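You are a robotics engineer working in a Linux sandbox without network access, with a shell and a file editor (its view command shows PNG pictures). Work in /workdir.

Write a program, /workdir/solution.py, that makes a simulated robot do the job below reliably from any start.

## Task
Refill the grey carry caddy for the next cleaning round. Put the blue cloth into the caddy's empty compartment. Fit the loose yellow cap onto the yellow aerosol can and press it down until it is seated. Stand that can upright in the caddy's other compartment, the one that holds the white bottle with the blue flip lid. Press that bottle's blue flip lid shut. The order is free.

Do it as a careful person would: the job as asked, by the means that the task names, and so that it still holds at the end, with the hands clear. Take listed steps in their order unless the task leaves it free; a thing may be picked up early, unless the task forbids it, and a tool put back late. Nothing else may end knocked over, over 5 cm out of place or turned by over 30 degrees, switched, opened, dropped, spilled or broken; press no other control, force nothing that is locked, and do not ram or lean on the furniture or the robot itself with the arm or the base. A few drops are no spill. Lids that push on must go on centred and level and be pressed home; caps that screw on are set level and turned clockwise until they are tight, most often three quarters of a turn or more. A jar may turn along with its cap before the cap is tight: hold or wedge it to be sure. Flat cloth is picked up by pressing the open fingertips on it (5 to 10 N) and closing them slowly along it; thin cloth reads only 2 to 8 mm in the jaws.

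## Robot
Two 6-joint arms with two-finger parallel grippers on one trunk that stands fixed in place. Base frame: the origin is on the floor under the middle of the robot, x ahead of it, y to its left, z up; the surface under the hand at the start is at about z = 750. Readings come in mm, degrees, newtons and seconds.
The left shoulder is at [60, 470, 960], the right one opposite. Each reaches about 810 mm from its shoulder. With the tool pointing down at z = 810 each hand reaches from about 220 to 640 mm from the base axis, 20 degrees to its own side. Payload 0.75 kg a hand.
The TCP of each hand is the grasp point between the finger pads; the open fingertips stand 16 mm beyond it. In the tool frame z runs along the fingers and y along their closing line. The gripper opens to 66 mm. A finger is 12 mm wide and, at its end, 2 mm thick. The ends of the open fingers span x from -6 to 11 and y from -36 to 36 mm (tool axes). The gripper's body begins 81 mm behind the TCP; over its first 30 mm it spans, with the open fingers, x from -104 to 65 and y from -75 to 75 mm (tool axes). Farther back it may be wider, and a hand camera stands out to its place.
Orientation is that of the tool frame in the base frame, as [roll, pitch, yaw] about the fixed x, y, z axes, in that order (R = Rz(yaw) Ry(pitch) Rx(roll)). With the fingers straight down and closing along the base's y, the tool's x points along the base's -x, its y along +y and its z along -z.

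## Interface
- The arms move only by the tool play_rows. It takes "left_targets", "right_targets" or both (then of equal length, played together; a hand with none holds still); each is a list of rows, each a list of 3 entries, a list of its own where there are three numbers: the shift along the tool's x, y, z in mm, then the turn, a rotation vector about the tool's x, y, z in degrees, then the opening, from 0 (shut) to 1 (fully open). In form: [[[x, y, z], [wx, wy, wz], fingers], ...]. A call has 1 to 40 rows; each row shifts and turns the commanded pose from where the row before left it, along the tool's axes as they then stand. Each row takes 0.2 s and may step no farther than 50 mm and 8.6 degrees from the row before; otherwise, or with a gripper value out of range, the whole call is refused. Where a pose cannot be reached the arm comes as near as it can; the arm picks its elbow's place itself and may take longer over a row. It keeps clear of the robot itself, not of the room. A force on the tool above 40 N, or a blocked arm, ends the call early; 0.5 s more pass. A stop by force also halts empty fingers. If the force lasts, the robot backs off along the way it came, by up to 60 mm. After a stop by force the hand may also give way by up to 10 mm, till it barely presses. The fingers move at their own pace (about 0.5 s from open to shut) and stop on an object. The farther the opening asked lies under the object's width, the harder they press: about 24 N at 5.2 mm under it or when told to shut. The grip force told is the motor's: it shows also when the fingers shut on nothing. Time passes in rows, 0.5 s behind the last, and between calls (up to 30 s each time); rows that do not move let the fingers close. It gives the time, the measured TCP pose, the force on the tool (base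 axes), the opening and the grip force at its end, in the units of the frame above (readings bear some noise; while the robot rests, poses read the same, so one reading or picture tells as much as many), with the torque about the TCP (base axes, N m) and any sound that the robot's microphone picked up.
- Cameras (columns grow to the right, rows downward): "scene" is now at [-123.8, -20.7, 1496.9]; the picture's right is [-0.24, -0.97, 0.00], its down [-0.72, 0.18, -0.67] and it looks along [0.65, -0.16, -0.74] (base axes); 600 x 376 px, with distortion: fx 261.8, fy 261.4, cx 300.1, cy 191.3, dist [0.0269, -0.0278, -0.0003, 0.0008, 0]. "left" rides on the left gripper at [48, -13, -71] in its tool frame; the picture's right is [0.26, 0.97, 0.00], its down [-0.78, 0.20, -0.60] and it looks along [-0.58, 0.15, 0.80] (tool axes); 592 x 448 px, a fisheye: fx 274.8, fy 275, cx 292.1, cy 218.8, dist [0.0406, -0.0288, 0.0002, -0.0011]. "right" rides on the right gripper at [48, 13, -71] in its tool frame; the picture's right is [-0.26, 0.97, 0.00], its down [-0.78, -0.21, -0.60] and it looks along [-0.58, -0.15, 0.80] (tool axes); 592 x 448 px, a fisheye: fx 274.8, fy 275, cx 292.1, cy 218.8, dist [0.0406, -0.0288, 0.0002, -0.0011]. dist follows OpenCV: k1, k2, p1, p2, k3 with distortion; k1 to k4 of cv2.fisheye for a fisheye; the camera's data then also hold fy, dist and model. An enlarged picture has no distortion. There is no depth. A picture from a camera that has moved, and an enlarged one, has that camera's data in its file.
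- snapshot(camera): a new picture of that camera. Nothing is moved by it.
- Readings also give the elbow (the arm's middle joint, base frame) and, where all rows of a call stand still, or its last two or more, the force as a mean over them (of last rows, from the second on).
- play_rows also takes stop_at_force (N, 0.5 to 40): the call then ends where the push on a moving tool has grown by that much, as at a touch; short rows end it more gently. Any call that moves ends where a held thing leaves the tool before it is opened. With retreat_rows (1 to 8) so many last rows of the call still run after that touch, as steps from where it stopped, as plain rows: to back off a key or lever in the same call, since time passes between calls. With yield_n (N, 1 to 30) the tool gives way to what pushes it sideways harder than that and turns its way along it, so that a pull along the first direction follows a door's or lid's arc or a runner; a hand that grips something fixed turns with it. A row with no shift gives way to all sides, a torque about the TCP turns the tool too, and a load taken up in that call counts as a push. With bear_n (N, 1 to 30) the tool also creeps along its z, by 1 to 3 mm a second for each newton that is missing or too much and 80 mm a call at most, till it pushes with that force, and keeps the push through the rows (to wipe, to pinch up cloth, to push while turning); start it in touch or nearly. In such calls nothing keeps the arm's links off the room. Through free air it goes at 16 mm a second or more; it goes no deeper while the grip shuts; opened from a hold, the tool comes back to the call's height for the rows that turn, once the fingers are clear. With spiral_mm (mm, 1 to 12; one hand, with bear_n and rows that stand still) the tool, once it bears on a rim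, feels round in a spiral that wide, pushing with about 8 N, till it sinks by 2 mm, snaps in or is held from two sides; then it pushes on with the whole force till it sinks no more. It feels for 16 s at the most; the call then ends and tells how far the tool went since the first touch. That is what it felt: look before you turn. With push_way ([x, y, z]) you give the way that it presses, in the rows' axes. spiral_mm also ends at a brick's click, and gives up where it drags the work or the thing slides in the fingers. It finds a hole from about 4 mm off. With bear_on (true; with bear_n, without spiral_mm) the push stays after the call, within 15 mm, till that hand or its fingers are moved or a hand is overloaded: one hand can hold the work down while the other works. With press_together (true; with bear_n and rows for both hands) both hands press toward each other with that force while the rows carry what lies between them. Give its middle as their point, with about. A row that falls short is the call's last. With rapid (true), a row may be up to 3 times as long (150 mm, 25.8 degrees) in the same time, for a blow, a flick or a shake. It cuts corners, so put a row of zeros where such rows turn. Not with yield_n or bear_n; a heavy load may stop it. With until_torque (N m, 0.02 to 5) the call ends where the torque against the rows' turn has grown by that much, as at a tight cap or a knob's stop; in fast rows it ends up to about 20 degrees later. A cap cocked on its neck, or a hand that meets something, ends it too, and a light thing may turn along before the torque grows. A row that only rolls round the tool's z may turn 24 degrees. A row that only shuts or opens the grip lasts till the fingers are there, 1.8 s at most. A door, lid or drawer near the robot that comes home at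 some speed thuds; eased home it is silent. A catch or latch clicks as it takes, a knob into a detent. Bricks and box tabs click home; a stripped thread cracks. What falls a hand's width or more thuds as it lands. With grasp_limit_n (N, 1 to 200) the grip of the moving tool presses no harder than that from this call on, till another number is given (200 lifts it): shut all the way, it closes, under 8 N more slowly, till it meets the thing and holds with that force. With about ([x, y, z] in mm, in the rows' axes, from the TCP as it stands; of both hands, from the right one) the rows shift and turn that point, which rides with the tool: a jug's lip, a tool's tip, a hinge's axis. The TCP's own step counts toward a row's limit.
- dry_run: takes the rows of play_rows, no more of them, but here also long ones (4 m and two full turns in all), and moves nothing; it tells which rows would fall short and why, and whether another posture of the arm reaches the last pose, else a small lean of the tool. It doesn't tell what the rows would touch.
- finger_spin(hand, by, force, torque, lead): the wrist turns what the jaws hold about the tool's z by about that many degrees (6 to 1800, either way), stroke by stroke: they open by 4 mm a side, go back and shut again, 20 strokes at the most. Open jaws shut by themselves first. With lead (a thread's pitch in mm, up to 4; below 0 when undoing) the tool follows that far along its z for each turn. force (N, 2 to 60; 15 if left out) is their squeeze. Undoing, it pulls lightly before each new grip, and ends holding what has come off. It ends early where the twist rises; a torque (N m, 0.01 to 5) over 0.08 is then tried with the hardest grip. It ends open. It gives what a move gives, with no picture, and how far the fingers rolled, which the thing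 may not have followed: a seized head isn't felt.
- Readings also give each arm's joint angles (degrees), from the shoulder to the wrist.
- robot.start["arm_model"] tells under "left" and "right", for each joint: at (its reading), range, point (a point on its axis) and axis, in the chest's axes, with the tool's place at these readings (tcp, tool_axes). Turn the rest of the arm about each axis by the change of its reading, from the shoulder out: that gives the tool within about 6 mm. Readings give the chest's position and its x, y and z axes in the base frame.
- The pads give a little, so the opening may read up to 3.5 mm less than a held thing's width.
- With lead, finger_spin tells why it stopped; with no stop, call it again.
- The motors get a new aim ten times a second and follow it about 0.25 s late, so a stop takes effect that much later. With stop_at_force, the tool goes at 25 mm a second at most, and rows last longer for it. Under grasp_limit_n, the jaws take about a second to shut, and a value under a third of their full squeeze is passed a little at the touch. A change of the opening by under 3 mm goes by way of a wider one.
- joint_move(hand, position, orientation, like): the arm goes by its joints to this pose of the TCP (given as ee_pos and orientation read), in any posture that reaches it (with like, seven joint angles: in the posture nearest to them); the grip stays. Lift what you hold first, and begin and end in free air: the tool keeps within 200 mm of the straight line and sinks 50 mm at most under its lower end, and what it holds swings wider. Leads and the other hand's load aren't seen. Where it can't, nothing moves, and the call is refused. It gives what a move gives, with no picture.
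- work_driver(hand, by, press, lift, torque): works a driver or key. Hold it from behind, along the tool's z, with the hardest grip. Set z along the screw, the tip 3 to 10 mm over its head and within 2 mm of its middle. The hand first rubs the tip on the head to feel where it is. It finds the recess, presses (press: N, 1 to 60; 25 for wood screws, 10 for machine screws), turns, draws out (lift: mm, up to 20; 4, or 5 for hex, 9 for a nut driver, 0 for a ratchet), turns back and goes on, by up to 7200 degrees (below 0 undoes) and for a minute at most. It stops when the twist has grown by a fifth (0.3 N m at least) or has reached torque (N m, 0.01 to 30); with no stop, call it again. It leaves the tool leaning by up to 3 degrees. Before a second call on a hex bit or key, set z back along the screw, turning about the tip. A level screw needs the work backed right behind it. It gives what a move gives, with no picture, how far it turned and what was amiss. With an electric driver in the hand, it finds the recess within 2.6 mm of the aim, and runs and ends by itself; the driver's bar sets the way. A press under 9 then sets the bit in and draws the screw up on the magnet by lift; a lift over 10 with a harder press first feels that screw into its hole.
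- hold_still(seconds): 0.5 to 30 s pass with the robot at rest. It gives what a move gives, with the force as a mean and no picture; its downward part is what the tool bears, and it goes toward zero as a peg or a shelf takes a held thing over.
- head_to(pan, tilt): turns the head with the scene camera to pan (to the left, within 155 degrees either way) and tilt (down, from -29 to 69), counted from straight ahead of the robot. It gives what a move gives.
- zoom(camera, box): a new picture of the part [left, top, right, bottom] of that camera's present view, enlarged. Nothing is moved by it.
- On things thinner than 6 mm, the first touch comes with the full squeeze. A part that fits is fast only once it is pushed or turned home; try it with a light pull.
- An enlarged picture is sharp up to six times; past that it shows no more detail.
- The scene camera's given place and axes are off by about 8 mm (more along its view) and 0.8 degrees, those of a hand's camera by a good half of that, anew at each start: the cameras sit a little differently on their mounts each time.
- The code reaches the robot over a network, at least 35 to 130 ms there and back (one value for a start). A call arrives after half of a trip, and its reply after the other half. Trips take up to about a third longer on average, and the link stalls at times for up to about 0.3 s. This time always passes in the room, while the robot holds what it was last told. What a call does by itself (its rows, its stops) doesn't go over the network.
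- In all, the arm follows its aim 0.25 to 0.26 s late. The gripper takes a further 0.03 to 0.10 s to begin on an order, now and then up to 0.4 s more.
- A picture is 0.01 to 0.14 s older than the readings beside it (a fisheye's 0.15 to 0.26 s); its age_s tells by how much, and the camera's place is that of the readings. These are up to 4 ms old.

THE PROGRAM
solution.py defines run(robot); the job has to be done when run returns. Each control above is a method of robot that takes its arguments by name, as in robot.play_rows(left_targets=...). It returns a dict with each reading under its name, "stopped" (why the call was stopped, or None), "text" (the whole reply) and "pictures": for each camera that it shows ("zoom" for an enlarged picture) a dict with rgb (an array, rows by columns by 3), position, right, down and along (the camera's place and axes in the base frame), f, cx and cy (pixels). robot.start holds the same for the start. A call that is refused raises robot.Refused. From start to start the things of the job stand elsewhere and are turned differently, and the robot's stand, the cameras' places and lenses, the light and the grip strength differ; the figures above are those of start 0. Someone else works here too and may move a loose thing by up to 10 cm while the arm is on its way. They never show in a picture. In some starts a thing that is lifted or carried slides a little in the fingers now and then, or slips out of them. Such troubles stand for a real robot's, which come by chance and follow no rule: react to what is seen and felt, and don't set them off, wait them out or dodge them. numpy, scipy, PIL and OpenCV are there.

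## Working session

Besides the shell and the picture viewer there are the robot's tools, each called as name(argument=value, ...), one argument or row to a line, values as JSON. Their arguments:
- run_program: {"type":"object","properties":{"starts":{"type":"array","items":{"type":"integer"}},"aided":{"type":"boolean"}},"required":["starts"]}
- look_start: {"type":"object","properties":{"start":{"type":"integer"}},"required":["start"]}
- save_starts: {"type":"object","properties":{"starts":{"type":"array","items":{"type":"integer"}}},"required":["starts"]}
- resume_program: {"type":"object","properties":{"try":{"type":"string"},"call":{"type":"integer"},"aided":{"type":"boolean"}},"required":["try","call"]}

Start 0 reads:
time: 0.0
left_ee_pos: [300.2, 470.0, 1158.1]
left_orientation: [-179.9, -0.4, 179.9]
left_contact_force: [-0.4, -0.3, -0.6]
left_moment: [0.0, 0.06, 0.06]
left_finger_gap: 66.0
left_gripper_force: 0.1
left_joint angles: [-0.1, -19.3, 0.0, 90.8, 0.1, 108.9, -0.2]
left_elbow: [16.8, 470.0, 1263.2]
right_ee_pos: [278.1, -219.8, 1147.0]
right_orientation: [-179.5, -0.4, -179.9]
right_contact_force: [-0.3, -0.8, -0.7]
right_moment: [0.04, -0.04, -0.01]
right_finger_gap: 66.0
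right_gripper_force: 0.0
right_joint angles: [49.0, -2.5, 0.0, 76.2, 0.0, 107.0, 48.8]
right_elbow: [89.7, -434.9, 1262.0]
chest position: [-0.0, -0.1, 960.0]
chest axes: [[1.0, 0.0, 0.0], [0.0, 1.0, 0.0], [0.0, 0.0, 1.0]]
head pan, tilt: [-13.9, 48.1]
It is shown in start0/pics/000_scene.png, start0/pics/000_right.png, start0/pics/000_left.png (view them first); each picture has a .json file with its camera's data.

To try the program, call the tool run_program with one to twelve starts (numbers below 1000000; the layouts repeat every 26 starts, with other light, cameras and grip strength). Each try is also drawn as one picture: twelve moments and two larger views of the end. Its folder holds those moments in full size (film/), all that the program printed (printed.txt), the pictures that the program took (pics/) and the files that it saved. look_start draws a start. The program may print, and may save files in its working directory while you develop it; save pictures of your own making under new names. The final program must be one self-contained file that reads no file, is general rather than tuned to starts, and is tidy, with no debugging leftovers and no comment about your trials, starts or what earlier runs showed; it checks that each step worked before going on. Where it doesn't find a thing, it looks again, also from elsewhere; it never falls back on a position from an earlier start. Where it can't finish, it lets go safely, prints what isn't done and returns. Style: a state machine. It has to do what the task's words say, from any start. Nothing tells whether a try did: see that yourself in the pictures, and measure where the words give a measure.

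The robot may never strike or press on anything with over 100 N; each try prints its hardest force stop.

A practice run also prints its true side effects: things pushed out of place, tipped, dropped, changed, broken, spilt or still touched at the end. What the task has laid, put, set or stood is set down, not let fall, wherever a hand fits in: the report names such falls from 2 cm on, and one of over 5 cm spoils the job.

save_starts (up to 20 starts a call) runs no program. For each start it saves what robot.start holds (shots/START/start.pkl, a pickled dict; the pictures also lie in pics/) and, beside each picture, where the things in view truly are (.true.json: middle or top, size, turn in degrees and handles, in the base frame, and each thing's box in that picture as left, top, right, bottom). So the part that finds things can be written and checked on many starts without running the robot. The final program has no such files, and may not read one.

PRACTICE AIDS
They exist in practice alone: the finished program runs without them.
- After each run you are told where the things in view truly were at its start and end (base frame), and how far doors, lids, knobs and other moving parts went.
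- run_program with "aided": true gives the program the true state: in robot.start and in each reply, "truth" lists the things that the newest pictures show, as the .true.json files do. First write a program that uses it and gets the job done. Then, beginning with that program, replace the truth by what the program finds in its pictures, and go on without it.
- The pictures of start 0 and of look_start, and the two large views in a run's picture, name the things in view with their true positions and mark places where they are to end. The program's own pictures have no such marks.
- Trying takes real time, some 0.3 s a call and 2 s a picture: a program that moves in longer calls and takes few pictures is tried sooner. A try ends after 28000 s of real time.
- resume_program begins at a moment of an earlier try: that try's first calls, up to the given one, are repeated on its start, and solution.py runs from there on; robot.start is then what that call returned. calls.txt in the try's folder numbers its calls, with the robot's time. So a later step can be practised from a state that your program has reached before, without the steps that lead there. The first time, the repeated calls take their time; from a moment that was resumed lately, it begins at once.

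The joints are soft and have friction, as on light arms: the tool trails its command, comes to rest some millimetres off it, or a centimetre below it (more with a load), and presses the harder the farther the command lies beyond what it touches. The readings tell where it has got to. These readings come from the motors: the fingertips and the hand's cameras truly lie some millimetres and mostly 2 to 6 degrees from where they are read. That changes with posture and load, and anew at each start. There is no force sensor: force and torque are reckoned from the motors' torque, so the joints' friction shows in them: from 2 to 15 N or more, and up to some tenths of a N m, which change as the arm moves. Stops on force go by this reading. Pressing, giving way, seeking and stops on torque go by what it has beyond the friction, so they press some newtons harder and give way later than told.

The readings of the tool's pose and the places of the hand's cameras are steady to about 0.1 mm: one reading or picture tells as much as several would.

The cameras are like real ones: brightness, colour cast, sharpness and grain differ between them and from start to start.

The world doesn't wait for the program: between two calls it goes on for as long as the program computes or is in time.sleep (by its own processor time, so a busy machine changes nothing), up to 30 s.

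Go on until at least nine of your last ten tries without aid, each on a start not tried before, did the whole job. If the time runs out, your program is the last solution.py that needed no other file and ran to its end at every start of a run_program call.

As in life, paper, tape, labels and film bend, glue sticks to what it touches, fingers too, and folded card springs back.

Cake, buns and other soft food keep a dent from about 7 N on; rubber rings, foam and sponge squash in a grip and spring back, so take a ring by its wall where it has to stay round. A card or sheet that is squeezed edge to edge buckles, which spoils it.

```bash
cd /workdir; ls -laR . | head -50; cat start0/pics/*.json; nproc; free -g; python3 -c "import cv2, numpy, scipy; print(cv2.__version__, numpy.__version__, scipy.__version__)"; pip list 2>/dev/null
```

```text
.:
total 16
drwxr-xr-x  4 agent agent 4096 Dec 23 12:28 .
drwxr-xr-x 22 root  root  4096 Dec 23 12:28 ..
drwxr-xr-x  2 agent agent 4096 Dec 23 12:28 pics
drwxr-xr-x  3 agent agent 4096 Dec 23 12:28 start0

./pics:
total 8
drwxr-xr-x 2 agent agent 4096 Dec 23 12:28 .
drwxr-xr-x 4 agent agent 4096 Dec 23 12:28 ..

./start0:
total 12
drwxr-xr-x 3 agent agent 4096 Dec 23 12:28 .
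drwxr-xr-x 4 agent agent 4096 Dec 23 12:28 ..
drwxr-xr-x 2 agent agent 4096 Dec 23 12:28 pics

./start0/pics:
total 916
drwxr-xr-x 2 agent agent   4096 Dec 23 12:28 .
drwxr-xr-x 3 agent agent   4096 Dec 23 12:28 ..
-rw-r--r-- 1 agent agent    273 Jan  1  1970 000_left.json
-rw-r--r-- 1 agent agent 292701 Jan  1  1970 000_left.png
-rw-r--r-- 1 agent agent    275 Jan  1  1970 000_right.json
-rw-r--r-- 1 agent agent 294177 Jan  1  1970 000_right.png
-rw-r--r-- 1 agent agent    277 Jan  1  1970 000_scene.json
-rw-r--r-- 1 agent agent 325944 Jan  1  1970 000_scene.png
{"position": [252.7, 457.2, 1230.3], "right": [-0.2538, 0.9673, 0.0022], "down": [0.7802, 0.2034, 0.5916], "along": [0.5718, 0.1519, -0.8062], "f": 274.8, "cx": 292.1, "cy": 218.8, "fy": 275.0, "dist": [0.0406, -0.0288, 0.0002, -0.0011], "model": "fisheye", "age_s": 0.219}{"position": [231.0, -207.1, 1217.9], "right": [0.255, 0.9669, -0.0092], "down": [0.7802, -0.2001, 0.5927], "along": [0.5712, -0.1583, -0.8054], "f": 274.8, "cx": 292.1, "cy": 218.8, "fy": 275.0, "dist": [0.0406, -0.0288, 0.0002, -0.0011], "model": "fisheye", "age_s": 0.222}{"position": [-123.8, -20.7, 1496.9], "right": [-0.2407, -0.9706, 0.0], "down": [-0.7224, 0.1792, -0.6679], "along": [0.6482, -0.1608, -0.7443], "f": 261.8, "cx": 300.1, "cy": 191.3, "fy": 261.4, "dist": [0.0269, -0.0278, -0.0003, 0.0008, 0], "model": "radial", "age_s": 0.088}2
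               total        used        free      shared  buff/cache   available
Mem:               3           0           3           0           0           3
Swap:              0           0           0
4.12.0 2.3.5 1.16.1
```

View /workdir/start0/pics/000_scene.png

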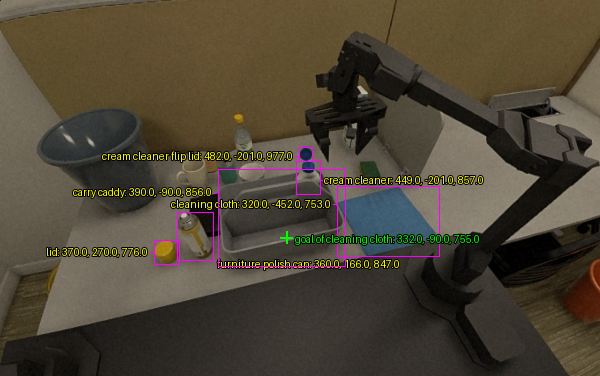

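View /workdir/start0/pics/000_right.png

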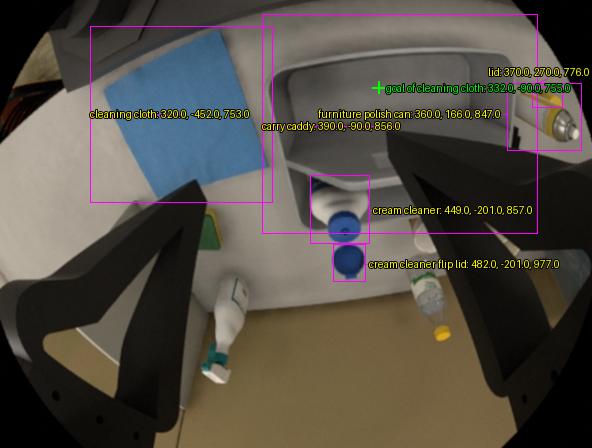

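View /workdir/start0/pics/000_left.png

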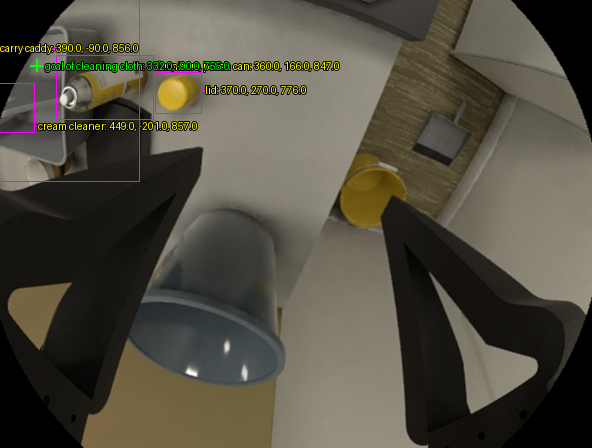

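save_starts(
  starts=[0,1,2,3,4,5,6,7,8,9,10,11,12,13,14,15,16,17,18,19],
)

```text
shots/0: start.pkl, pics/000_scene.true.json, pics/000_right.true.json, pics/000_left.true.json
shots/1: start.pkl, pics/000_scene.true.json, pics/000_right.true.json, pics/000_left.true.json
shots/2: start.pkl, pics/000_scene.true.json, pics/000_right.true.json, pics/000_left.true.json
shots/3: start.pkl, pics/000_scene.true.json, pics/000_right.true.json, pics/000_left.true.json
shots/4: start.pkl, pics/000_scene.true.json, pics/000_right.true.json, pics/000_left.true.json
shots/5: start.pkl, pics/000_scene.true.json, pics/000_right.true.json, pics/000_left.true.json
shots/6: start.pkl, pics/000_scene.true.json, pics/000_right.true.json, pics/000_left.true.json
shots/7: start.pkl, pics/000_scene.true.json, pics/000_right.true.json, pics/000_left.true.json
shots/8: start.pkl, pics/000_scene.true.json, pics/000_right.true.json, pics/000_left.true.json
shots/9: start.pkl, pics/000_scene.true.json, pics/000_right.true.json, pics/000_left.true.json
shots/10: start.pkl, pics/000_scene.true.json, pics/000_right.true.json, pics/000_left.true.json
shots/11: start.pkl, pics/000_scene.true.json, pics/000_right.true.json, pics/000_left.true.json
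shots/12: start.pkl, pics/000_scene.true.json, pics/000_right.true.json, pics/000_left.true.json
shots/13: start.pkl, pics/000_scene.true.json, pics/000_right.true.json, pics/000_left.true.json
shots/14: start.pkl, pics/000_scene.true.json, pics/000_right.true.json, pics/000_left.true.json
shots/15: start.pkl, pics/000_scene.true.json, pics/000_right.true.json, pics/000_left.true.json
shots/16: start.pkl, pics/000_scene.true.json, pics/000_right.true.json, pics/000_left.true.json
shots/17: start.pkl, pics/000_scene.true.json, pics/000_right.true.json, pics/000_left.true.json
shots/18: start.pkl, pics/000_scene.true.json, pics/000_right.true.json, pics/000_left.true.json
shots/19: start.pkl, pics/000_scene.true.json, pics/000_right.true.json, pics/000_left.true.json
```

save_starts(
  starts=[20,21,22,23,24,25,26,27,28,29,30,31,32,33,34,35,36,37,38,39],
)

```text
shots/20: start.pkl, pics/000_scene.true.json, pics/000_right.true.json, pics/000_left.true.json
shots/21: start.pkl, pics/000_scene.true.json, pics/000_right.true.json, pics/000_left.true.json
shots/22: start.pkl, pics/000_scene.true.json, pics/000_right.true.json, pics/000_left.true.json
shots/23: start.pkl, pics/000_scene.true.json, pics/000_right.true.json, pics/000_left.true.json
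shots/24: start.pkl, pics/000_scene.true.json, pics/000_right.true.json, pics/000_left.true.json
shots/25: start.pkl, pics/000_scene.true.json, pics/000_right.true.json, pics/000_left.true.json
shots/26: start.pkl, pics/000_scene.true.json, pics/000_right.true.json, pics/000_left.true.json
shots/27: start.pkl, pics/000_scene.true.json, pics/000_right.true.json, pics/000_left.true.json
shots/28: start.pkl, pics/000_scene.true.json, pics/000_right.true.json, pics/000_left.true.json
shots/29: start.pkl, pics/000_scene.true.json, pics/000_right.true.json, pics/000_left.true.json
shots/30: start.pkl, pics/000_scene.true.json, pics/000_right.true.json, pics/000_left.true.json
shots/31: start.pkl, pics/000_scene.true.json, pics/000_right.true.json, pics/000_left.true.json
shots/32: start.pkl, pics/000_scene.true.json, pics/000_right.true.json, pics/000_left.true.json
shots/33: start.pkl, pics/000_scene.true.json, pics/000_right.true.json, pics/000_left.true.json
shots/34: start.pkl, pics/000_scene.true.json, pics/000_right.true.json, pics/000_left.true.json
shots/35: start.pkl, pics/000_scene.true.json, pics/000_right.true.json, pics/000_left.true.json
shots/36: start.pkl, pics/000_scene.true.json, pics/000_right.true.json, pics/000_left.true.json
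shots/37: start.pkl, pics/000_scene.true.json, pics/000_right.true.json, pics/000_left.true.json
shots/38: start.pkl, pics/000_scene.true.json, pics/000_right.true.json, pics/000_left.true.json
shots/39: start.pkl, pics/000_scene.true.json, pics/000_right.true.json, pics/000_left.true.json
```

```bash
cd /workdir; ls shots/0 shots/0/pics; cat shots/0/pics/000_scene.true.json; echo; python3 -c "
import pickle
d=pickle.load(open('shots/0/start.pkl','rb'))
for k,v in d.items():
    if k=='pictures':
        for c,p in v.items(): print(c,{a:(b if a!='rgb' else b.shape) for a,b in p.items()})
    else: print(k,repr(v))
"
```

```text
shots/0:
pics
start.pkl

shots/0/pics:
000_left.json
000_left.png
000_left.true.json
000_right.json
000_right.png
000_right.true.json
000_scene.json
000_scene.png
000_scene.true.json
{"time_s": 0.0, "things": [{"name": "cleaning cloth", "centre": [320.0, -452.0, 753.0], "corners": [[457.0, -572.0, 754.0], [440.0, -315.0, 755.0], [183.0, -332.0, 753.0], [200.0, -588.0, 753.0]], "top_z": 761.0, "own_corners": [[183.0, -332.0, 753.0], [200.0, -588.0, 753.0], [457.0, -572.0, 754.0], [440.0, -315.0, 755.0]], "lies_open": 1.0, "box": [337, 186, 439, 256]}, {"name": "caddy", "top": [332.0, -90.0, 755.0], "size": [316.0, 99.0], "yaw": -90.0}, {"name": "furniture polish can", "centre": [360.0, 166.0, 847.0], "size": [57.0, 57.0, 195.0], "yaw": 116.0, "tilt": 0, "foot_top_z": [750.0, 945.0], "box": [177, 212, 213, 260]}, {"name": "cream cleaner flip lid", "centre": [482.0, -201.0, 977.0], "handles": [[490.0, -201.0, 997.0]], "moves": "turns", "axis": [0.0, 1.0, 0.01], "pivot": [469.0, -201.0, 961.0], "now": 120.0, "shut_open": [0.0, 150.0], "box": [299, 147, 312, 161]}, {"name": "cream cleaner", "centre": [449.0, -201.0, 857.0], "size": [80.0, 46.0, 205.0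], "yaw": -90.0, "tilt": 0, "foot_top_z": [754.0, 960.0], "box": [296, 161, 320, 194]}, {"name": "carry caddy", "centre": [390.0, -90.0, 856.0], "size": [360.0, 260.0, 210.0], "yaw": -90.0, "tilt": 0, "foot_top_z": [750.0, 962.0], "handles": [[390.0, -91.0, 949.0]], "box": [218, 169, 345, 266]}, {"name": "lid", "centre": [370.0, 270.0, 776.0], "size": [57.0, 57.0, 52.0], "yaw": -90.0, "tilt": 0, "foot_top_z": [750.0, 802.0], "box": [154, 240, 179, 264]}]}
stopped None
text 'time: 0.0\nleft_ee_pos: [300.2, 470.0, 1158.1]\nleft_orientation: [-179.9, -0.4, 179.9]\nleft_contact_force: [-0.4, -0.3, -0.6]\nleft_moment: [0.0, 0.06, 0.06]\nleft_finger_gap: 66.0\nleft_gripper_force: 0.1\nleft_joint angles: [-0.1, -19.3, 0.0, 90.8, 0.1, 108.9, -0.2]\nleft_elbow: [16.8, 470.0, 1263.2]\nright_ee_pos: [278.1, -219.8, 1147.0]\nright_orientation: [-179.5, -0.4, -179.9]\nright_contact_force: [-0.3, -0.8, -0.7]\nright_moment: [0.04, -0.04, -0.01]\nright_finger_gap: 66.0\nright_gripper_force: 0.0\nright_joint angles: [49.0, -2.5, 0.0, 76.2, 0.0, 107.0, 48.8]\nright_elbow: [89.7, -434.9, 1262.0]\nchest position: [-0.0, -0.1, 960.0]\nchest axes: [[1.0, 0.0, 0.0], [0.0, 1.0, 0.0], [0.0, 0.0, 1.0]]\nhead pan, tilt: [-13.9, 48.1]'
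time 0.0
left_ee_pos [300.2, 470.0, 1158.1]
left_orientation [-179.9, -0.4, 179.9]
left_contact_force [-0.4, -0.3, -0.6]
left_moment [0.0, 0.06, 0.06]
left_finger_gap 66.0
left_gripper_force 0.1
left_joint angles [-0.1, -19.3, 0.0, 90.8, 0.1, 108.9, -0.2]
left_elbow [16.8, 470.0, 1263.2]
right_ee_pos [278.1, -219.8, 1147.0]
right_orientation [-179.5, -0.4, -179.9]
right_contact_force [-0.3, -0.8, -0.7]
right_moment [0.04, -0.04, -0.01]
right_finger_gap 66.0
right_gripper_force 0.0
right_joint angles [49.0, -2.5, 0.0, 76.2, 0.0, 107.0, 48.8]
right_elbow [89.7, -434.9, 1262.0]
chest position [-0.0, -0.1, 960.0]
chest axes [[1.0, 0.0, 0.0], [0.0, 1.0, 0.0], [0.0, 0.0, 1.0]]
head pan, tilt [-13.9, 48.1]
scene {'position': array([-123.8,  -20.7, 1496.9]), 'right': array([-0.2407, -0.9706,  0.    ]), 'down': array([-0.7224,  0.1792, -0.6679]), 'along': array([ 0.6482, -0.1608, -0.7443]), 'f': 261.8, 'cx': 300.1, 'cy': 191.3, 'fy': 261.4, 'dist': array([ 0.0269, -0.0278, -0.0003,  0.0008,  0.    ]), 'model': 'radial', 'age_s': 0.088, 'rgb': (376, 600, 3)}
right {'position': array([ 231. , -207.1, 1217.9]), 'right': array([ 0.255 ,  0.9669, -0.0092]), 'down': array([ 0.7802, -0.2001,  0.5927]), 'along': array([ 0.5712, -0.1583, -0.8054]), 'f': 274.8, 'cx': 292.1, 'cy': 218.8, 'fy': 275.0, 'dist': array([ 0.0406, -0.0288,  0.0002, -0.0011]), 'model': 'fisheye', 'age_s': 0.222, 'rgb': (448, 592, 3)}
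left {'position': array([ 252.7,  457.2, 1230.3]), 'right': array([-0.2538,  0.9673,  0.0022]), 'down': array([0.7802, 0.2034, 0.5916]), 'along': array([ 0.5718,  0.1519, -0.8062]), 'f': 274.8, 'cx': 292.1, 'cy': 218.8, 'fy': 275.0, 'dist': array([ 0.0406, -0.0288,  0.0002, -0.0011]), 'model': 'fisheye', 'age_s': 0.219, 'rgb': (448, 592, 3)}
arm_model {'left': {'at': [-0.09, -19.31, 0.0, 90.83, 0.08, 108.89, -0.25], 'range': [[-175.0, 175.0], [-104.0, 70.0], [0.0, 0.0], [2.0, 178.0], [-175.0, 175.0], [-105.0, 126.0], [-175.0, 175.0]], 'point': [[60.0, 470.0, -48.1], [60.0, 470.0, 0.0], [60.0, 470.0, 0.0], [17.0, 469.9, 302.8], [206.7, 470.2, 366.2], [301.5, 470.4, 397.9], [300.8, 470.3, 293.1]], 'axis': [[0.0, 0.0, -1.0], [-0.0016, 1.0, 0.0], [0.0, 0.0, 0.0], [-0.0016, 1.0, 0.0], [-0.9485, -0.0015, -0.3169], [-0.0012, 1.0, -0.0013], [0.0073, 0.0013, 1.0]], 'slides': [False, False, False, False, False, False, False], 'tcp': [300.2, 470.1, 198.1], 'tool_axes': [[-1.0, 0.0023, 0.0065], [0.0023, 1.0, -0.0013], [-0.0065, -0.0013, -1.0]]}, 'right': {'at': [48.95, -2.54, 0.0, 76.21, -0.02, 107.01, 48.83], 'range': [[-175.0, 175.0], [-104.0, 70.0], [0.0, 0.0], [2.0, 178.0], [-175.0, 175.0], [-105.0, 126.0], [-175.0, 175.0]], 'point': [[60.0, -470.0, -48.0], [60.0, -470.0, 0.0], [60.0, -470.0, 0.0], [90.3, -435.2, 302.3], [216.4, -290.4, 358.6], [279.4, -218.1, 386.7], [278.6, -219.0, 282.0]], 'axis': [[0.0, 0.0, 1.0], [-0.7542, 0.6567, 0.0], [0.0, 0.0, 0.0], [-0.7542, 0.6567, 0.0], [0.6302, 0.7237, 0.2813], [-0.7541, 0.6568, -0.0003], [-0.0075, -0.009, -0.9999]], 'slides': [False, False, False, False, False, False, False], 'tcp': [278.0, -219.9, 187.0], 'tool_axes': [[-1.0, -0.0012, 0.0067], [-0.0012, 1.0, -0.009], [-0.0067, -0.009, -0.9999]]}}
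```

```bash
cd /workdir; mkdir -p tools view; cat > tools/sumup.py <<'E'
import json,pickle,glob
import numpy as np
for s in range(40):
    T={}
    for c in ['scene','left','right']:
        for t in json.load(open(f'shots/{s}/pics/000_{c}.true.json'))['things']: T[t['name']]=t
    d=pickle.load(open(f'shots/{s}/start.pkl','rb'))
    def g(n,*k): return [T[n].get(a) for a in k] if n in T else None
    print(s,'caddy',g('carry caddy','centre','yaw','size'),'goal',g('caddy','top','size'))
    cl=T.get('cleaning cloth')
    c=np.array(cl['corners'])
    print('   cloth',cl['centre'],np.linalg.norm(c[0]-c[1]).round(),np.linalg.norm(c[1]-c[2]).round(),round(np.degrees(np.arctan2(*(c[0]-c[1])[1::-1]))%90),cl['top_z'],'can',g('furniture polish can','centre','size'),'cap',g('lid','centre','size'))
    print('   bottle',g('cream cleaner','centre','yaw','size'),'flip',g('cream cleaner flip lid','pivot','now','axis'), [n for n in T if n not in('carry caddy','caddy','cleaning cloth','furniture polish can','lid','cream cleaner','cream cleaner flip lid')])
    print('   L',d['left_ee_pos'],'R',d['right_ee_pos'],d['head pan, tilt'],d['chest position'],d['pictures']['scene']['position'])
E
python3 tools/sumup.py | head -110
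python3 - <<'E'
from PIL import Image
for k in range(3):
    W=Image.new('RGB',(1800,376*3))
    for i in range(9):
        s=k*9+i
        W.paste(Image.open(f'/workdir/shots/{s}/pics/000_scene.png'),((i%3)*600,(i//3)*376))
    W.save(f'/workdir/view/m{k}.png')
E
```

```text
0 caddy [[390.0, -90.0, 856.0], -90.0, [360.0, 260.0, 210.0]] goal [[332.0, -90.0, 755.0], [316.0, 99.0]]
   cloth [320.0, -452.0, 753.0] 258.0 258.0 4 761.0 can [[360.0, 166.0, 847.0], [57.0, 57.0, 195.0]] cap [[370.0, 270.0, 776.0], [57.0, 57.0, 52.0]]
   bottle [[449.0, -201.0, 857.0], -90.0, [80.0, 46.0, 205.0]] flip [[469.0, -201.0, 961.0], 120.0, [0.0, 1.0, 0.01]] []
   L [300.2, 470.0, 1158.1] R [278.1, -219.8, 1147.0] [-13.9, 48.1] [-0.0, -0.1, 960.0] [-123.8  -20.7 1496.9]
1 caddy [[390.0, -140.0, 856.0], -90.0, [360.0, 260.0, 210.0]] goal [[448.0, -140.0, 755.0], [316.0, 99.0]]
   cloth [320.0, -502.0, 753.0] 258.0 259.0 4 761.0 can [[338.0, 102.0, 847.0], [57.0, 57.0, 195.0]] cap None
   bottle [[448.0, -250.0, 857.0], -90.0, [80.0, 46.0, 205.0]] flip [[468.0, -251.0, 961.0], 120.0, [0.0, 1.0, 0.0]] []
   L [300.7, 469.6, 1157.4] R [284.7, -211.4, 1147.3] [-15.2, 51.3] [0.0, -0.2, 960.0] [-127.5  -21.5 1492.3]
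2 caddy [[440.0, -140.0, 856.0], -90.0, [360.0, 260.0, 210.0]] goal [[381.0, -140.0, 755.0], [316.0, 99.0]]
   cloth [370.0, -502.0, 753.0] 258.0 259.0 4 761.0 can [[305.0, 93.0, 847.0], [57.0, 57.0, 195.0]] cap None
   bottle [[498.0, -250.0, 857.0], -90.0, [80.0, 46.0, 205.0]] flip [[518.0, -251.0, 961.0], 120.0, [0.0, 1.0, 0.0]] []
   L [300.3, 470.2, 1169.1] R [275.0, -223.4, 1173.1] [-26.5, 55.7] [-0.1, 0.1, 959.9] [-137.8  -34.4 1486.1]
3 caddy [[440.0, -140.0, 856.0], -90.0, [360.0, 260.0, 210.0]] goal [[381.0, -140.0, 755.0], [316.0, 99.0]]
   cloth [370.0, -502.0, 753.0] 258.0 259.0 4 761.0 can [[226.0, 166.0, 847.0], [57.0, 57.0, 195.0]] cap None
   bottle [[498.0, -250.0, 857.0], -90.0, [80.0, 46.0, 205.0]] flip [[518.0, -251.0, 961.0], 120.0, [0.0, 1.0, 0.0]] []
   L [299.9, 470.4, 1158.0] R [289.7, -203.9, 1147.0] [-5.2, 49.9] [0.1, 0.0, 960.0] [-123.6   -7.5 1494.2]
4 caddy [[440.0, -140.0, 856.0], -90.0, [360.0, 260.0, 210.0]] goal [[381.0, -140.0, 755.0], [316.0, 99.0]]
   cloth [370.0, -502.0, 753.0] 258.0 258.0 4 761.0 can [[275.0, 162.0, 847.0], [57.0, 57.0, 195.0]] cap None
   bottle [[498.0, -250.0, 857.0], -90.0, [80.0, 46.0, 205.0]] flip [[518.0, -251.0, 961.0], 120.0, [0.0, 1.0, 0.0]] []
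   L [300.7, 470.1, 1158.2] R [291.8, -201.8, 1147.7] [-29.6, 51.6] [0.1, -0.0, 960.2] [-135.7  -40.5 1491.8]
5 caddy [[390.0, -90.0, 856.0], -90.0, [360.0, 260.0, 210.0]] goal [[331.0, -90.0, 755.0], [316.0, 99.0]]
   cloth [320.0, -452.0, 753.0] 258.0 259.0 4 761.0 can [[265.0, 304.0, 847.0], [57.0, 57.0, 195.0]] cap [[370.0, 270.0, 776.0], [57.0, 57.0, 52.0]]
   bottle [[448.0, -200.0, 857.0], -90.0, [80.0, 46.0, 205.0]] flip [[468.0, -201.0, 961.0], 120.0, [0.0, 1.0, 0.0]] []
   L [278.1, 85.0, 1145.5] R [262.2, -124.7, 1146.4] [-10.5, 48.5] [0.1, 0.1, 960.1] [-123.1  -15.5 1496.4]
6 caddy [[440.0, -140.0, 856.0], -90.0, [360.0, 260.0, 210.0]] goal [[381.0, -140.0, 755.0], [316.0, 99.0]]
   cloth [370.0, -502.0, 753.0] 258.0 258.0 4 761.0 can [[300.0, 248.0, 847.0], [57.0, 57.0, 195.0]] cap None
   bottle [[498.0, -250.0, 857.0], -90.0, [80.0, 46.0, 205.0]] flip [[518.0, -251.0, 961.0], 120.0, [0.0, 1.0, 0.0]] []
   L [300.6, 469.7, 1158.0] R [305.7, -179.1, 1147.0] [-14.9, 54.1] [-0.1, -0.1, 959.9] [-130.4  -20.3 1488.3]
7 caddy [[390.0, -90.0, 856.0], -90.0, [360.0, 260.0, 210.0]] goal [[331.0, -90.0, 755.0], [316.0, 99.0]]
   cloth [320.0, -452.0, 753.0] 258.0 259.0 4 761.0 can [[282.0, 311.0, 847.0], [57.0, 57.0, 195.0]] cap [[370.0, 270.0, 776.0], [57.0, 57.0, 52.0]]
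   bottle [[448.0, -200.0, 857.0], -90.0, [80.0, 46.0, 205.0]] flip [[468.0, -201.0, 961.0], 120.0, [0.0, 1.0, 0.0]] ['spare bin bag']
   L [275.8, 89.7, 1145.8] R [300.8, -187.9, 1146.8] [-5.0, 56.8] [0.1, 0.0, 960.1] [-131.4   -6.6 1484.6]
8 caddy [[440.0, -90.0, 856.0], -90.0, [360.0, 260.0, 210.0]] goal [[381.0, -90.0, 755.0], [316.0, 99.0]]
   cloth [370.0, -452.0, 753.0] 258.0 259.0 4 761.0 can [[260.0, 201.0, 847.0], [57.0, 57.0, 195.0]] cap [[420.0, 270.0, 776.0], [57.0, 57.0, 52.0]]
   bottle [[498.0, -200.0, 857.0], -90.0, [80.0, 46.0, 205.0]] flip [[518.0, -201.0, 961.0], 120.0, [0.0, 1.0, 0.0]] []
   L [277.0, 88.7, 1145.9] R [297.2, -192.6, 1146.7] [-19.0, 55.6] [0.1, 0.1, 959.9] [-133.8  -25.1 1486.2]
9 caddy [[440.0, -140.0, 856.0], -90.0, [360.0, 260.0, 210.0]] goal [[381.0, -140.0, 755.0], [316.0, 99.0]]
   cloth [370.0, -502.0, 753.0] 258.0 259.0 4 761.0 can [[251.0, 243.0, 847.0], [57.0, 57.0, 195.0]] cap None
   bottle [[498.0, -250.0, 857.0], -90.0, [80.0, 46.0, 205.0]] flip [[518.0, -251.0, 961.0], 120.0, [0.0, 1.0, 0.0]] []
   L [300.7, 470.2, 1158.1] R [285.4, -210.6, 1146.7] [-17.2, 50.6] [-0.3, -0.1, 960.0] [-127.6  -24.5 1493.3]
10 caddy [[440.0, -140.0, 856.0], -90.0, [360.0, 260.0, 210.0]] goal [[381.0, -140.0, 755.0], [316.0, 99.0]]
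   cloth [370.0, -502.0, 753.0] 258.0 258.0 4 761.0 can [[338.0, 115.0, 847.0], [57.0, 57.0, 195.0]] cap None
   bottle [[498.0, -250.0, 857.0], -90.0, [80.0, 46.0, 205.0]] flip [[518.0, -251.0, 961.0], 120.0, [0.0, 1.0, 0.0]] []
   L [300.4, 469.8, 1157.9] R [279.7, -217.4, 1147.3] [-29.9, 56.3] [0.0, -0.1, 960.1] [-140.7  -38.2 1485.2]
11 caddy [[440.0, -90.0, 856.0], -90.0, [360.0, 260.0, 210.0]] goal [[381.0, -90.0, 755.0], [316.0, 99.0]]
   cloth [370.0, -452.0, 753.0] 258.0 259.0 4 761.0 can [[260.0, 129.0, 847.0], [57.0, 57.0, 195.0]] cap [[420.0, 270.0, 776.0], [57.0, 57.0, 52.0]]
   bottle [[498.0, -200.0, 857.0], -90.0, [80.0, 46.0, 205.0]] flip [[518.0, -201.0, 961.0], 120.0, [0.0, 1.0, 0.0]] []
   L [300.5, 470.3, 1157.9] R [298.8, -191.1, 1146.8] [-12.1, 49.7] [-0.2, 0.0, 960.1] [-124.8  -17.5 1494.6]
12 caddy [[390.0, -140.0, 856.0], -90.0, [360.0, 260.0, 210.0]] goal [[331.0, -140.0, 755.0], [316.0, 99.0]]
   cloth [320.0, -502.0, 753.0] 258.0 259.0 4 761.0 can [[281.0, 232.0, 847.0], [57.0, 57.0, 195.0]] cap [[370.0, 220.0, 776.0], [57.0, 57.0, 52.0]]
   bottle [[448.0, -250.0, 857.0], -90.0, [80.0, 46.0, 205.0]] flip [[468.0, -251.0, 961.0], 120.0, [0.0, 1.0, 0.0]] ['spare bin bag']
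   L [281.9, 72.4, 1145.8] R [300.7, -188.0, 1169.7] [-19.5, 56.3] [-0.0, 0.1, 960.0] [-134.9  -25.5 1485.3]
13 caddy [[390.0, -90.0, 856.0], -90.0, [360.0, 260.0, 210.0]] goal [[331.0, -90.0, 755.0], [316.0, 99.0]]
   cloth [320.0, -452.0, 753.0] 258.0 259.0 4 761.0 can [[352.0, 148.0, 847.0], [57.0, 57.0, 195.0]] cap [[370.0, 270.0, 776.0], [57.0, 57.0, 52.0]]
   bottle [[448.0, -200.0, 857.0], -90.0, [80.0, 46.0, 205.0]] flip [[468.0, -201.0, 961.0], 120.1, [0.0, 1.0, 0.0]] []
   L [300.4, 470.3, 1158.2] R [303.3, -183.6, 1147.4] [-4.2, 49.9] [-0.2, 0.1, 959.9] [-123.4   -6.1 1494.2]
14 caddy [[390.0, -40.0, 856.0], -90.0, [360.0, 260.0, 210.0]] goal [[331.0, -40.0, 755.0], [316.0, 99.0]]
   cloth [320.0, -402.0, 753.0] 258.0 259.0 4 761.0 can [[260.0, 230.0, 847.0], [57.0, 57.0, 195.0]] cap [[370.0, 320.0, 776.0], [57.0, 57.0, 52.0]]
   bottle [[448.0, -150.0, 857.0], -90.0, [80.0, 46.0, 205.0]] flip [[468.0, -151.0, 961.0], 120.0, [0.0, 1.0, 0.0]] []
   L [274.5, 95.6, 1146.0] R [257.7, -132.7, 1146.7] [-22.9, 47.7] [0.1, 0.1, 959.9] [-127.7  -33.5 1497.5]
15 caddy [[440.0, -40.0, 856.0], -90.0, [360.0, 260.0, 210.0]] goal [[381.0, -40.0, 755.0], [316.0, 99.0]]
   cloth [370.0, -402.0, 753.0] 258.0 258.0 4 761.0 can [[227.0, 172.0, 847.0], [57.0, 57.0, 195.0]] cap None
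   bottle [[498.0, -150.0, 857.0], -90.0, [80.0, 46.0, 205.0]] flip [[518.0, -151.0, 961.0], 120.0, [0.0, 1.0, 0.0]] []
   L [282.3, 69.8, 1147.1] R [269.9, -106.9, 1146.4] [-20.6, 54.1] [-0.0, -0.0, 960.0] [-133.   -27.9 1488.3]
16 caddy [[390.0, -90.0, 856.0], -90.0, [360.0, 260.0, 210.0]] goal [[331.0, -90.0, 755.0], [316.0, 99.0]]
   cloth [320.0, -452.0, 753.0] 258.0 258.0 4 761.0 can [[243.0, 262.0, 847.0], [57.0, 57.0, 195.0]] cap [[370.0, 270.0, 776.0], [57.0, 57.0, 52.0]]
   bottle [[448.0, -200.0, 857.0], -90.0, [80.0, 46.0, 205.0]] flip [[468.0, -201.0, 961.0], 120.0, [0.0, 1.0, 0.0]] ['spare bin bag']
   L [282.5, 68.0, 1145.1] R [257.8, -132.3, 1147.2] [-7.3, 55.5] [-0.0, -0.1, 960.0] [-130.1   -9.8 1486.3]
17 caddy [[390.0, -90.0, 856.0], -90.0, [360.0, 260.0, 210.0]] goal [[331.0, -90.0, 755.0], [316.0, 99.0]]
   cloth [320.0, -452.0, 753.0] 258.0 259.0 4 761.0 can [[254.0, 321.0, 847.0], [57.0, 57.0, 195.0]] cap [[370.0, 270.0, 776.0], [57.0, 57.0, 52.0]]
   bottle [[448.0, -200.0, 857.0], -90.0, [80.0, 46.0, 205.0]] flip [[468.0, -201.0, 961.0], 120.0, [0.0, 1.0, 0.0]] []
   L [269.6, 107.7, 1146.2] R [264.8, -118.9, 1146.2] [-11.2, 48.5] [0.1, -0.0, 960.0] [-123.2  -16.5 1496.4]
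18 caddy [[390.0, -40.0, 856.0], -90.0, [360.0, 260.0, 210.0]] goal [[331.0, -40.0, 755.0], [316.0, 99.0]]
   cloth [320.0, -402.0, 753.0] 258.0 258.0 4 761.0 can [[334.0, 236.0, 847.0], [57.0, 57.0, 195.0]] cap [[370.0, 320.0, 776.0], [57.0, 57.0, 52.0]]
   bottle [[448.0, -150.0, 857.0], -90.0, [80.0, 46.0, 205.0]] flip [[468.0, -151.0, 961.0], 120.0, [0.0, 1.0, 0.0]] []
   L [275.6, 93.1, 1145.3] R [268.6, -110.0, 1145.8] [-12.6, 46.1] [0.0, 0.1, 960.0] [-121.4  -19.  1499.9]
19 caddy [[440.0, -90.0, 856.0], -90.0, [360.0, 260.0, 210.0]] goal [[381.0, -90.0, 755.0], [316.0, 99.0]]
   cloth [370.0, -452.0, 753.0] 258.0 258.0 4 761.0 can [[271.0, 298.0, 847.0], [57.0, 57.0, 195.0]] cap [[420.0, 270.0, 776.0], [57.0, 57.0, 52.0]]
   bottle [[498.0, -200.0, 857.0], -90.0, [80.0, 46.0, 205.0]] flip [[518.0, -201.0, 961.0], 120.0, [0.0, 1.0, 0.0]] []
   L [282.6, 68.6, 1146.4] R [297.0, -193.2, 1146.6] [-0.1, 58.5] [-0.1, -0.1, 960.0] [-1.3330e+02 -1.0000e-01  1.4824e+03]
20 caddy [[440.0, -90.0, 856.0], -90.0, [360.0, 260.0, 210.0]] goal [[381.0, -90.0, 755.0], [316.0, 99.0]]
   cloth [370.0, -452.0, 753.0] 258.0 258.0 4 761.0 can [[245.0, 117.0, 847.0], [57.0, 57.0, 195.0]] cap [[420.0, 270.0, 776.0], [57.0, 57.0, 52.0]]
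   bottle [[498.0, -200.0, 857.0], -90.0, [80.0, 46.0, 205.0]] flip [[518.0, -201.0, 961.0], 120.0, [0.0, 1.0, 0.0]] []
   L [279.4, 80.2, 1145.4] R [282.9, -213.6, 1147.1] [-13.3, 46.8] [-0.1, -0.1, 959.9] [-122.3  -20.1 1498.9]
21 caddy [[390.0, -90.0, 856.0], -90.0, [360.0, 260.0, 210.0]] goal [[331.0, -90.0, 755.0], [316.0, 99.0]]
   cloth [320.0, -452.0, 753.0] 258.0 258.0 4 761.0 can [[348.0, 177.0, 847.0], [57.0, 57.0, 195.0]] cap [[370.0, 270.0, 776.0], [57.0, 57.0, 52.0]]
   bottle [[448.0, -200.0, 857.0], -90.0, [80.0, 46.0, 205.0]] flip [[468.0, -201.0, 961.0], 120.0, [0.0, 1.0, 0.0]] []
   L [300.5, 469.7, 1157.8] R [281.0, -216.2, 1147.9] [-18.6, 45.0] [0.1, -0.1, 960.2] [-122.9  -28.2 1501.7]
22 caddy [[390.0, -40.0, 856.0], -90.0, [360.0, 260.0, 210.0]] goal [[332.0, -40.0, 755.0], [316.0, 99.0]]
   cloth [320.0, -402.0, 753.0] 258.0 258.0 4 761.0 can [[384.0, 242.0, 847.0], [57.0, 57.0, 195.0]] cap [[370.0, 320.0, 776.0], [57.0, 57.0, 52.0]]
   bottle [[449.0, -151.0, 857.0], -90.0, [80.0, 46.0, 205.0]] flip [[469.0, -151.0, 961.0], 120.0, [0.0, 1.0, 0.01]] []
   L [262.1, 124.4, 1146.7] R [261.3, -126.1, 1146.0] [-3.7, 49.9] [0.1, -0.2, 959.8] [-123.4   -5.4 1494.2]
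23 caddy [[440.0, -40.0, 856.0], -90.0, [360.0, 260.0, 210.0]] goal [[381.0, -40.0, 755.0], [316.0, 99.0]]
   cloth [370.0, -402.0, 753.0] 258.0 258.0 4 761.0 can [[246.0, 210.0, 847.0], [57.0, 57.0, 195.0]] cap [[420.0, 320.0, 776.0], [57.0, 57.0, 52.0]]
   bottle [[498.0, -150.0, 857.0], -90.0, [80.0, 46.0, 205.0]] flip [[518.0, -151.0, 961.0], 120.0, [0.0, 1.0, 0.0]] []
   L [268.9, 108.8, 1146.5] R [304.9, -179.8, 1146.7] [-19.0, 59.1] [-0.0, -0.1, 960.0] [-137.9  -23.8 1481.6]
24 caddy [[440.0, -140.0, 856.0], -90.0, [360.0, 260.0, 210.0]] goal [[381.0, -140.0, 755.0], [316.0, 99.0]]
   cloth [370.0, -502.0, 753.0] 258.0 258.0 4 761.0 can [[248.0, 105.0, 847.0], [57.0, 57.0, 195.0]] cap None
   bottle [[498.0, -250.0, 857.0], -90.0, [80.0, 46.0, 205.0]] flip [[518.0, -251.0, 961.0], 120.0, [0.0, 1.0, 0.0]] []
   L [300.6, 469.7, 1158.1] R [284.7, -211.2, 1147.2] [-14.1, 51.4] [0.1, 0.1, 959.9] [-127.3  -20.1 1492.1]
25 caddy [[390.0, -140.0, 856.0], -90.0, [360.0, 260.0, 210.0]] goal [[448.0, -140.0, 755.0], [316.0, 99.0]]
   cloth [320.0, -502.0, 753.0] 258.0 259.0 4 761.0 can [[231.0, 268.0, 847.0], [57.0, 57.0, 195.0]] cap None
   bottle [[448.0, -250.0, 857.0], -90.0, [80.0, 46.0, 205.0]] flip [[468.0, -251.0, 961.0], 120.0, [0.0, 1.0, 0.0]] ['paper cup']
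   L [300.6, 470.3, 1157.9] R [303.4, -183.2, 1147.0] [-13.1, 49.5] [0.1, -0.1, 959.8] [-124.9  -19.1 1494.9]
26 caddy [[390.0, -90.0, 856.0], -90.0, [360.0, 260.0, 210.0]] goal [[449.0, -90.0, 755.0], [316.0, 99.0]]
   cloth [320.0, -452.0, 753.0] 258.0 258.0 4 761.0 can [[360.0, 166.0, 847.0], [57.0, 57.0, 195.0]] cap None
   bottle [[449.0, -201.0, 857.0], -90.0, [80.0, 46.0, 205.0]] flip [[469.0, -201.0, 961.0], 120.0, [0.0, 1.0, 0.01]] []
   L [300.3, 469.9, 1178.5] R [276.6, -221.7, 1182.1] [-17.4, 48.9] [-0.0, 0.0, 960.1] [-126.   -25.4 1495.8]
27 caddy [[390.0, -140.0, 856.0], -90.0, [360.0, 260.0, 210.0]] goal [[331.0, -140.0, 755.0], [316.0, 99.0]]
   cloth [320.0, -502.0, 753.0] 258.0 259.0 4 761.0 can [[338.0, 102.0, 847.0], [57.0, 57.0, 195.0]] cap NoneException ignored on flushing sys.stdout:
BrokenPipeError: [Errno 32] Broken pipe
```

View /workdir/view/m0.png

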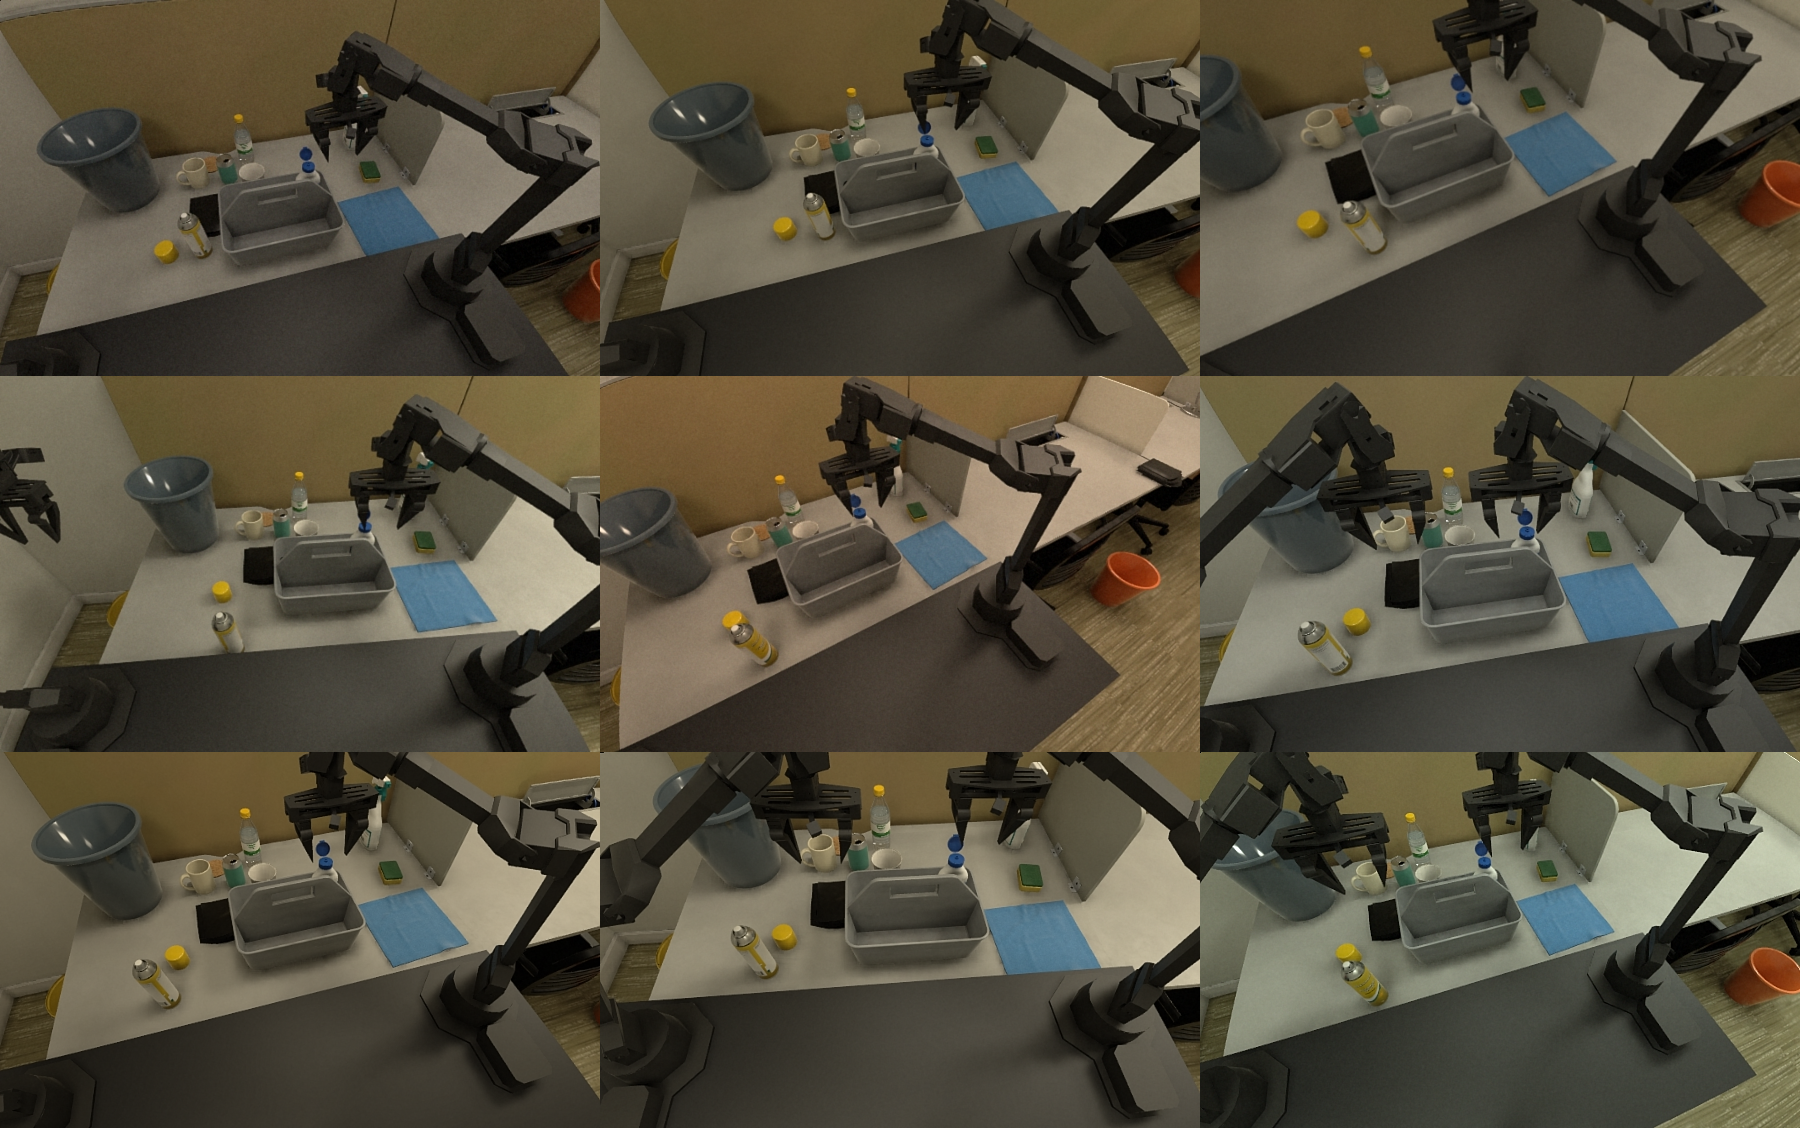

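```bash
cd /workdir; cat > tools/lib0.py <<'E'
import numpy as np, pickle, cv2
from scipy.spatial.transform import Rotation as Rot
def pose(r,h):
    return np.array(r[h+'_ee_pos'],float), Rot.from_euler('xyz',r[h+'_orientation'],degrees=True).as_matrix()
def down(yaw=0,tilt=0):
    return (Rot.from_euler('z',yaw,degrees=True)*Rot.from_euler('y',-tilt,degrees=True)).as_matrix()@np.diag([-1.,1,-1])
def rows_to(p0,R0,p1,R1,g,step=40,astep=7):
    rv=Rot.from_matrix(R0.T@R1).as_rotvec()
    n=int(max(1,np.ceil(np.linalg.norm(p1-p0)/step),np.ceil(np.degrees(np.linalg.norm(rv))/astep)))
    out=[];R=R0
    for i in range(n):
        out.append([(R.T@(p1-p0)/n).tolist(),np.degrees(rv/n).tolist(),g])
        R=R@Rot.from_rotvec(rv/n).as_matrix()
    return out
def show(r,h,tag=''):
    print(tag,r['time'],r[h+'_ee_pos'],r[h+'_orientation'],'F',r[h+'_contact_force'],'gap',r[h+'_finger_gap'],r[h+'_gripper_force'],r['stopped'],list(r['pictures']))
E
cat tools/lib0.py > solution.py; cat >> solution.py <<'E'
def run(robot):
    r=robot.start
    print([m for m in dir(robot) if not m.startswith('_')])
    z=robot.zoom(camera='scene',box=[140,190,240,275]); print(z['text']); print({k:(v if k!='rgb' else v.shape) for k,v in z['pictures']['zoom'].items()}); print(z.keys())
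    robot.zoom(camera='scene',box=[200,130,370,275])
    robot.zoom(camera='right',box=[290,165,400,295])
    p,R=pose(r,'left')
    r=robot.play_rows(left_targets=[[[0,0,0],[0,0,0],1]]*2); show(r,'left','still'); print(r['text'])
    r=robot.play_rows(left_targets=rows_to(p,R,np.array([330,250,1000.]),down(-30),1)); show(r,'left','a')
    for i in range(3):
        r=robot.play_rows(left_targets=[[[0,0,0],[0,0,0],1]]*2); show(r,'left','still')
    for i in range(4):
        r=robot.play_rows(left_targets=[[[0,0,1],[0,0,0],1]]); show(r,'left','1mm')
    for i in range(6):
        r=robot.play_rows(left_targets=[[[0,2,0],[0,0,0],1]]); show(r,'left','2mm y')
    for i in range(6):
        r=robot.play_rows(left_targets=[[[0,-2,0],[0,0,0],1]]); show(r,'left','-2mm y')
    r=robot.snapshot(camera='left')
    print(robot.dry_run(left_targets=[[[-400,0,0],[0,0,0],1]])['text'])
    r=robot.head_to(pan=20,tilt=35); print(r['text'],list(r['pictures']))
    robot.snapshot(camera='scene')
E
```

```text
(no output)
```

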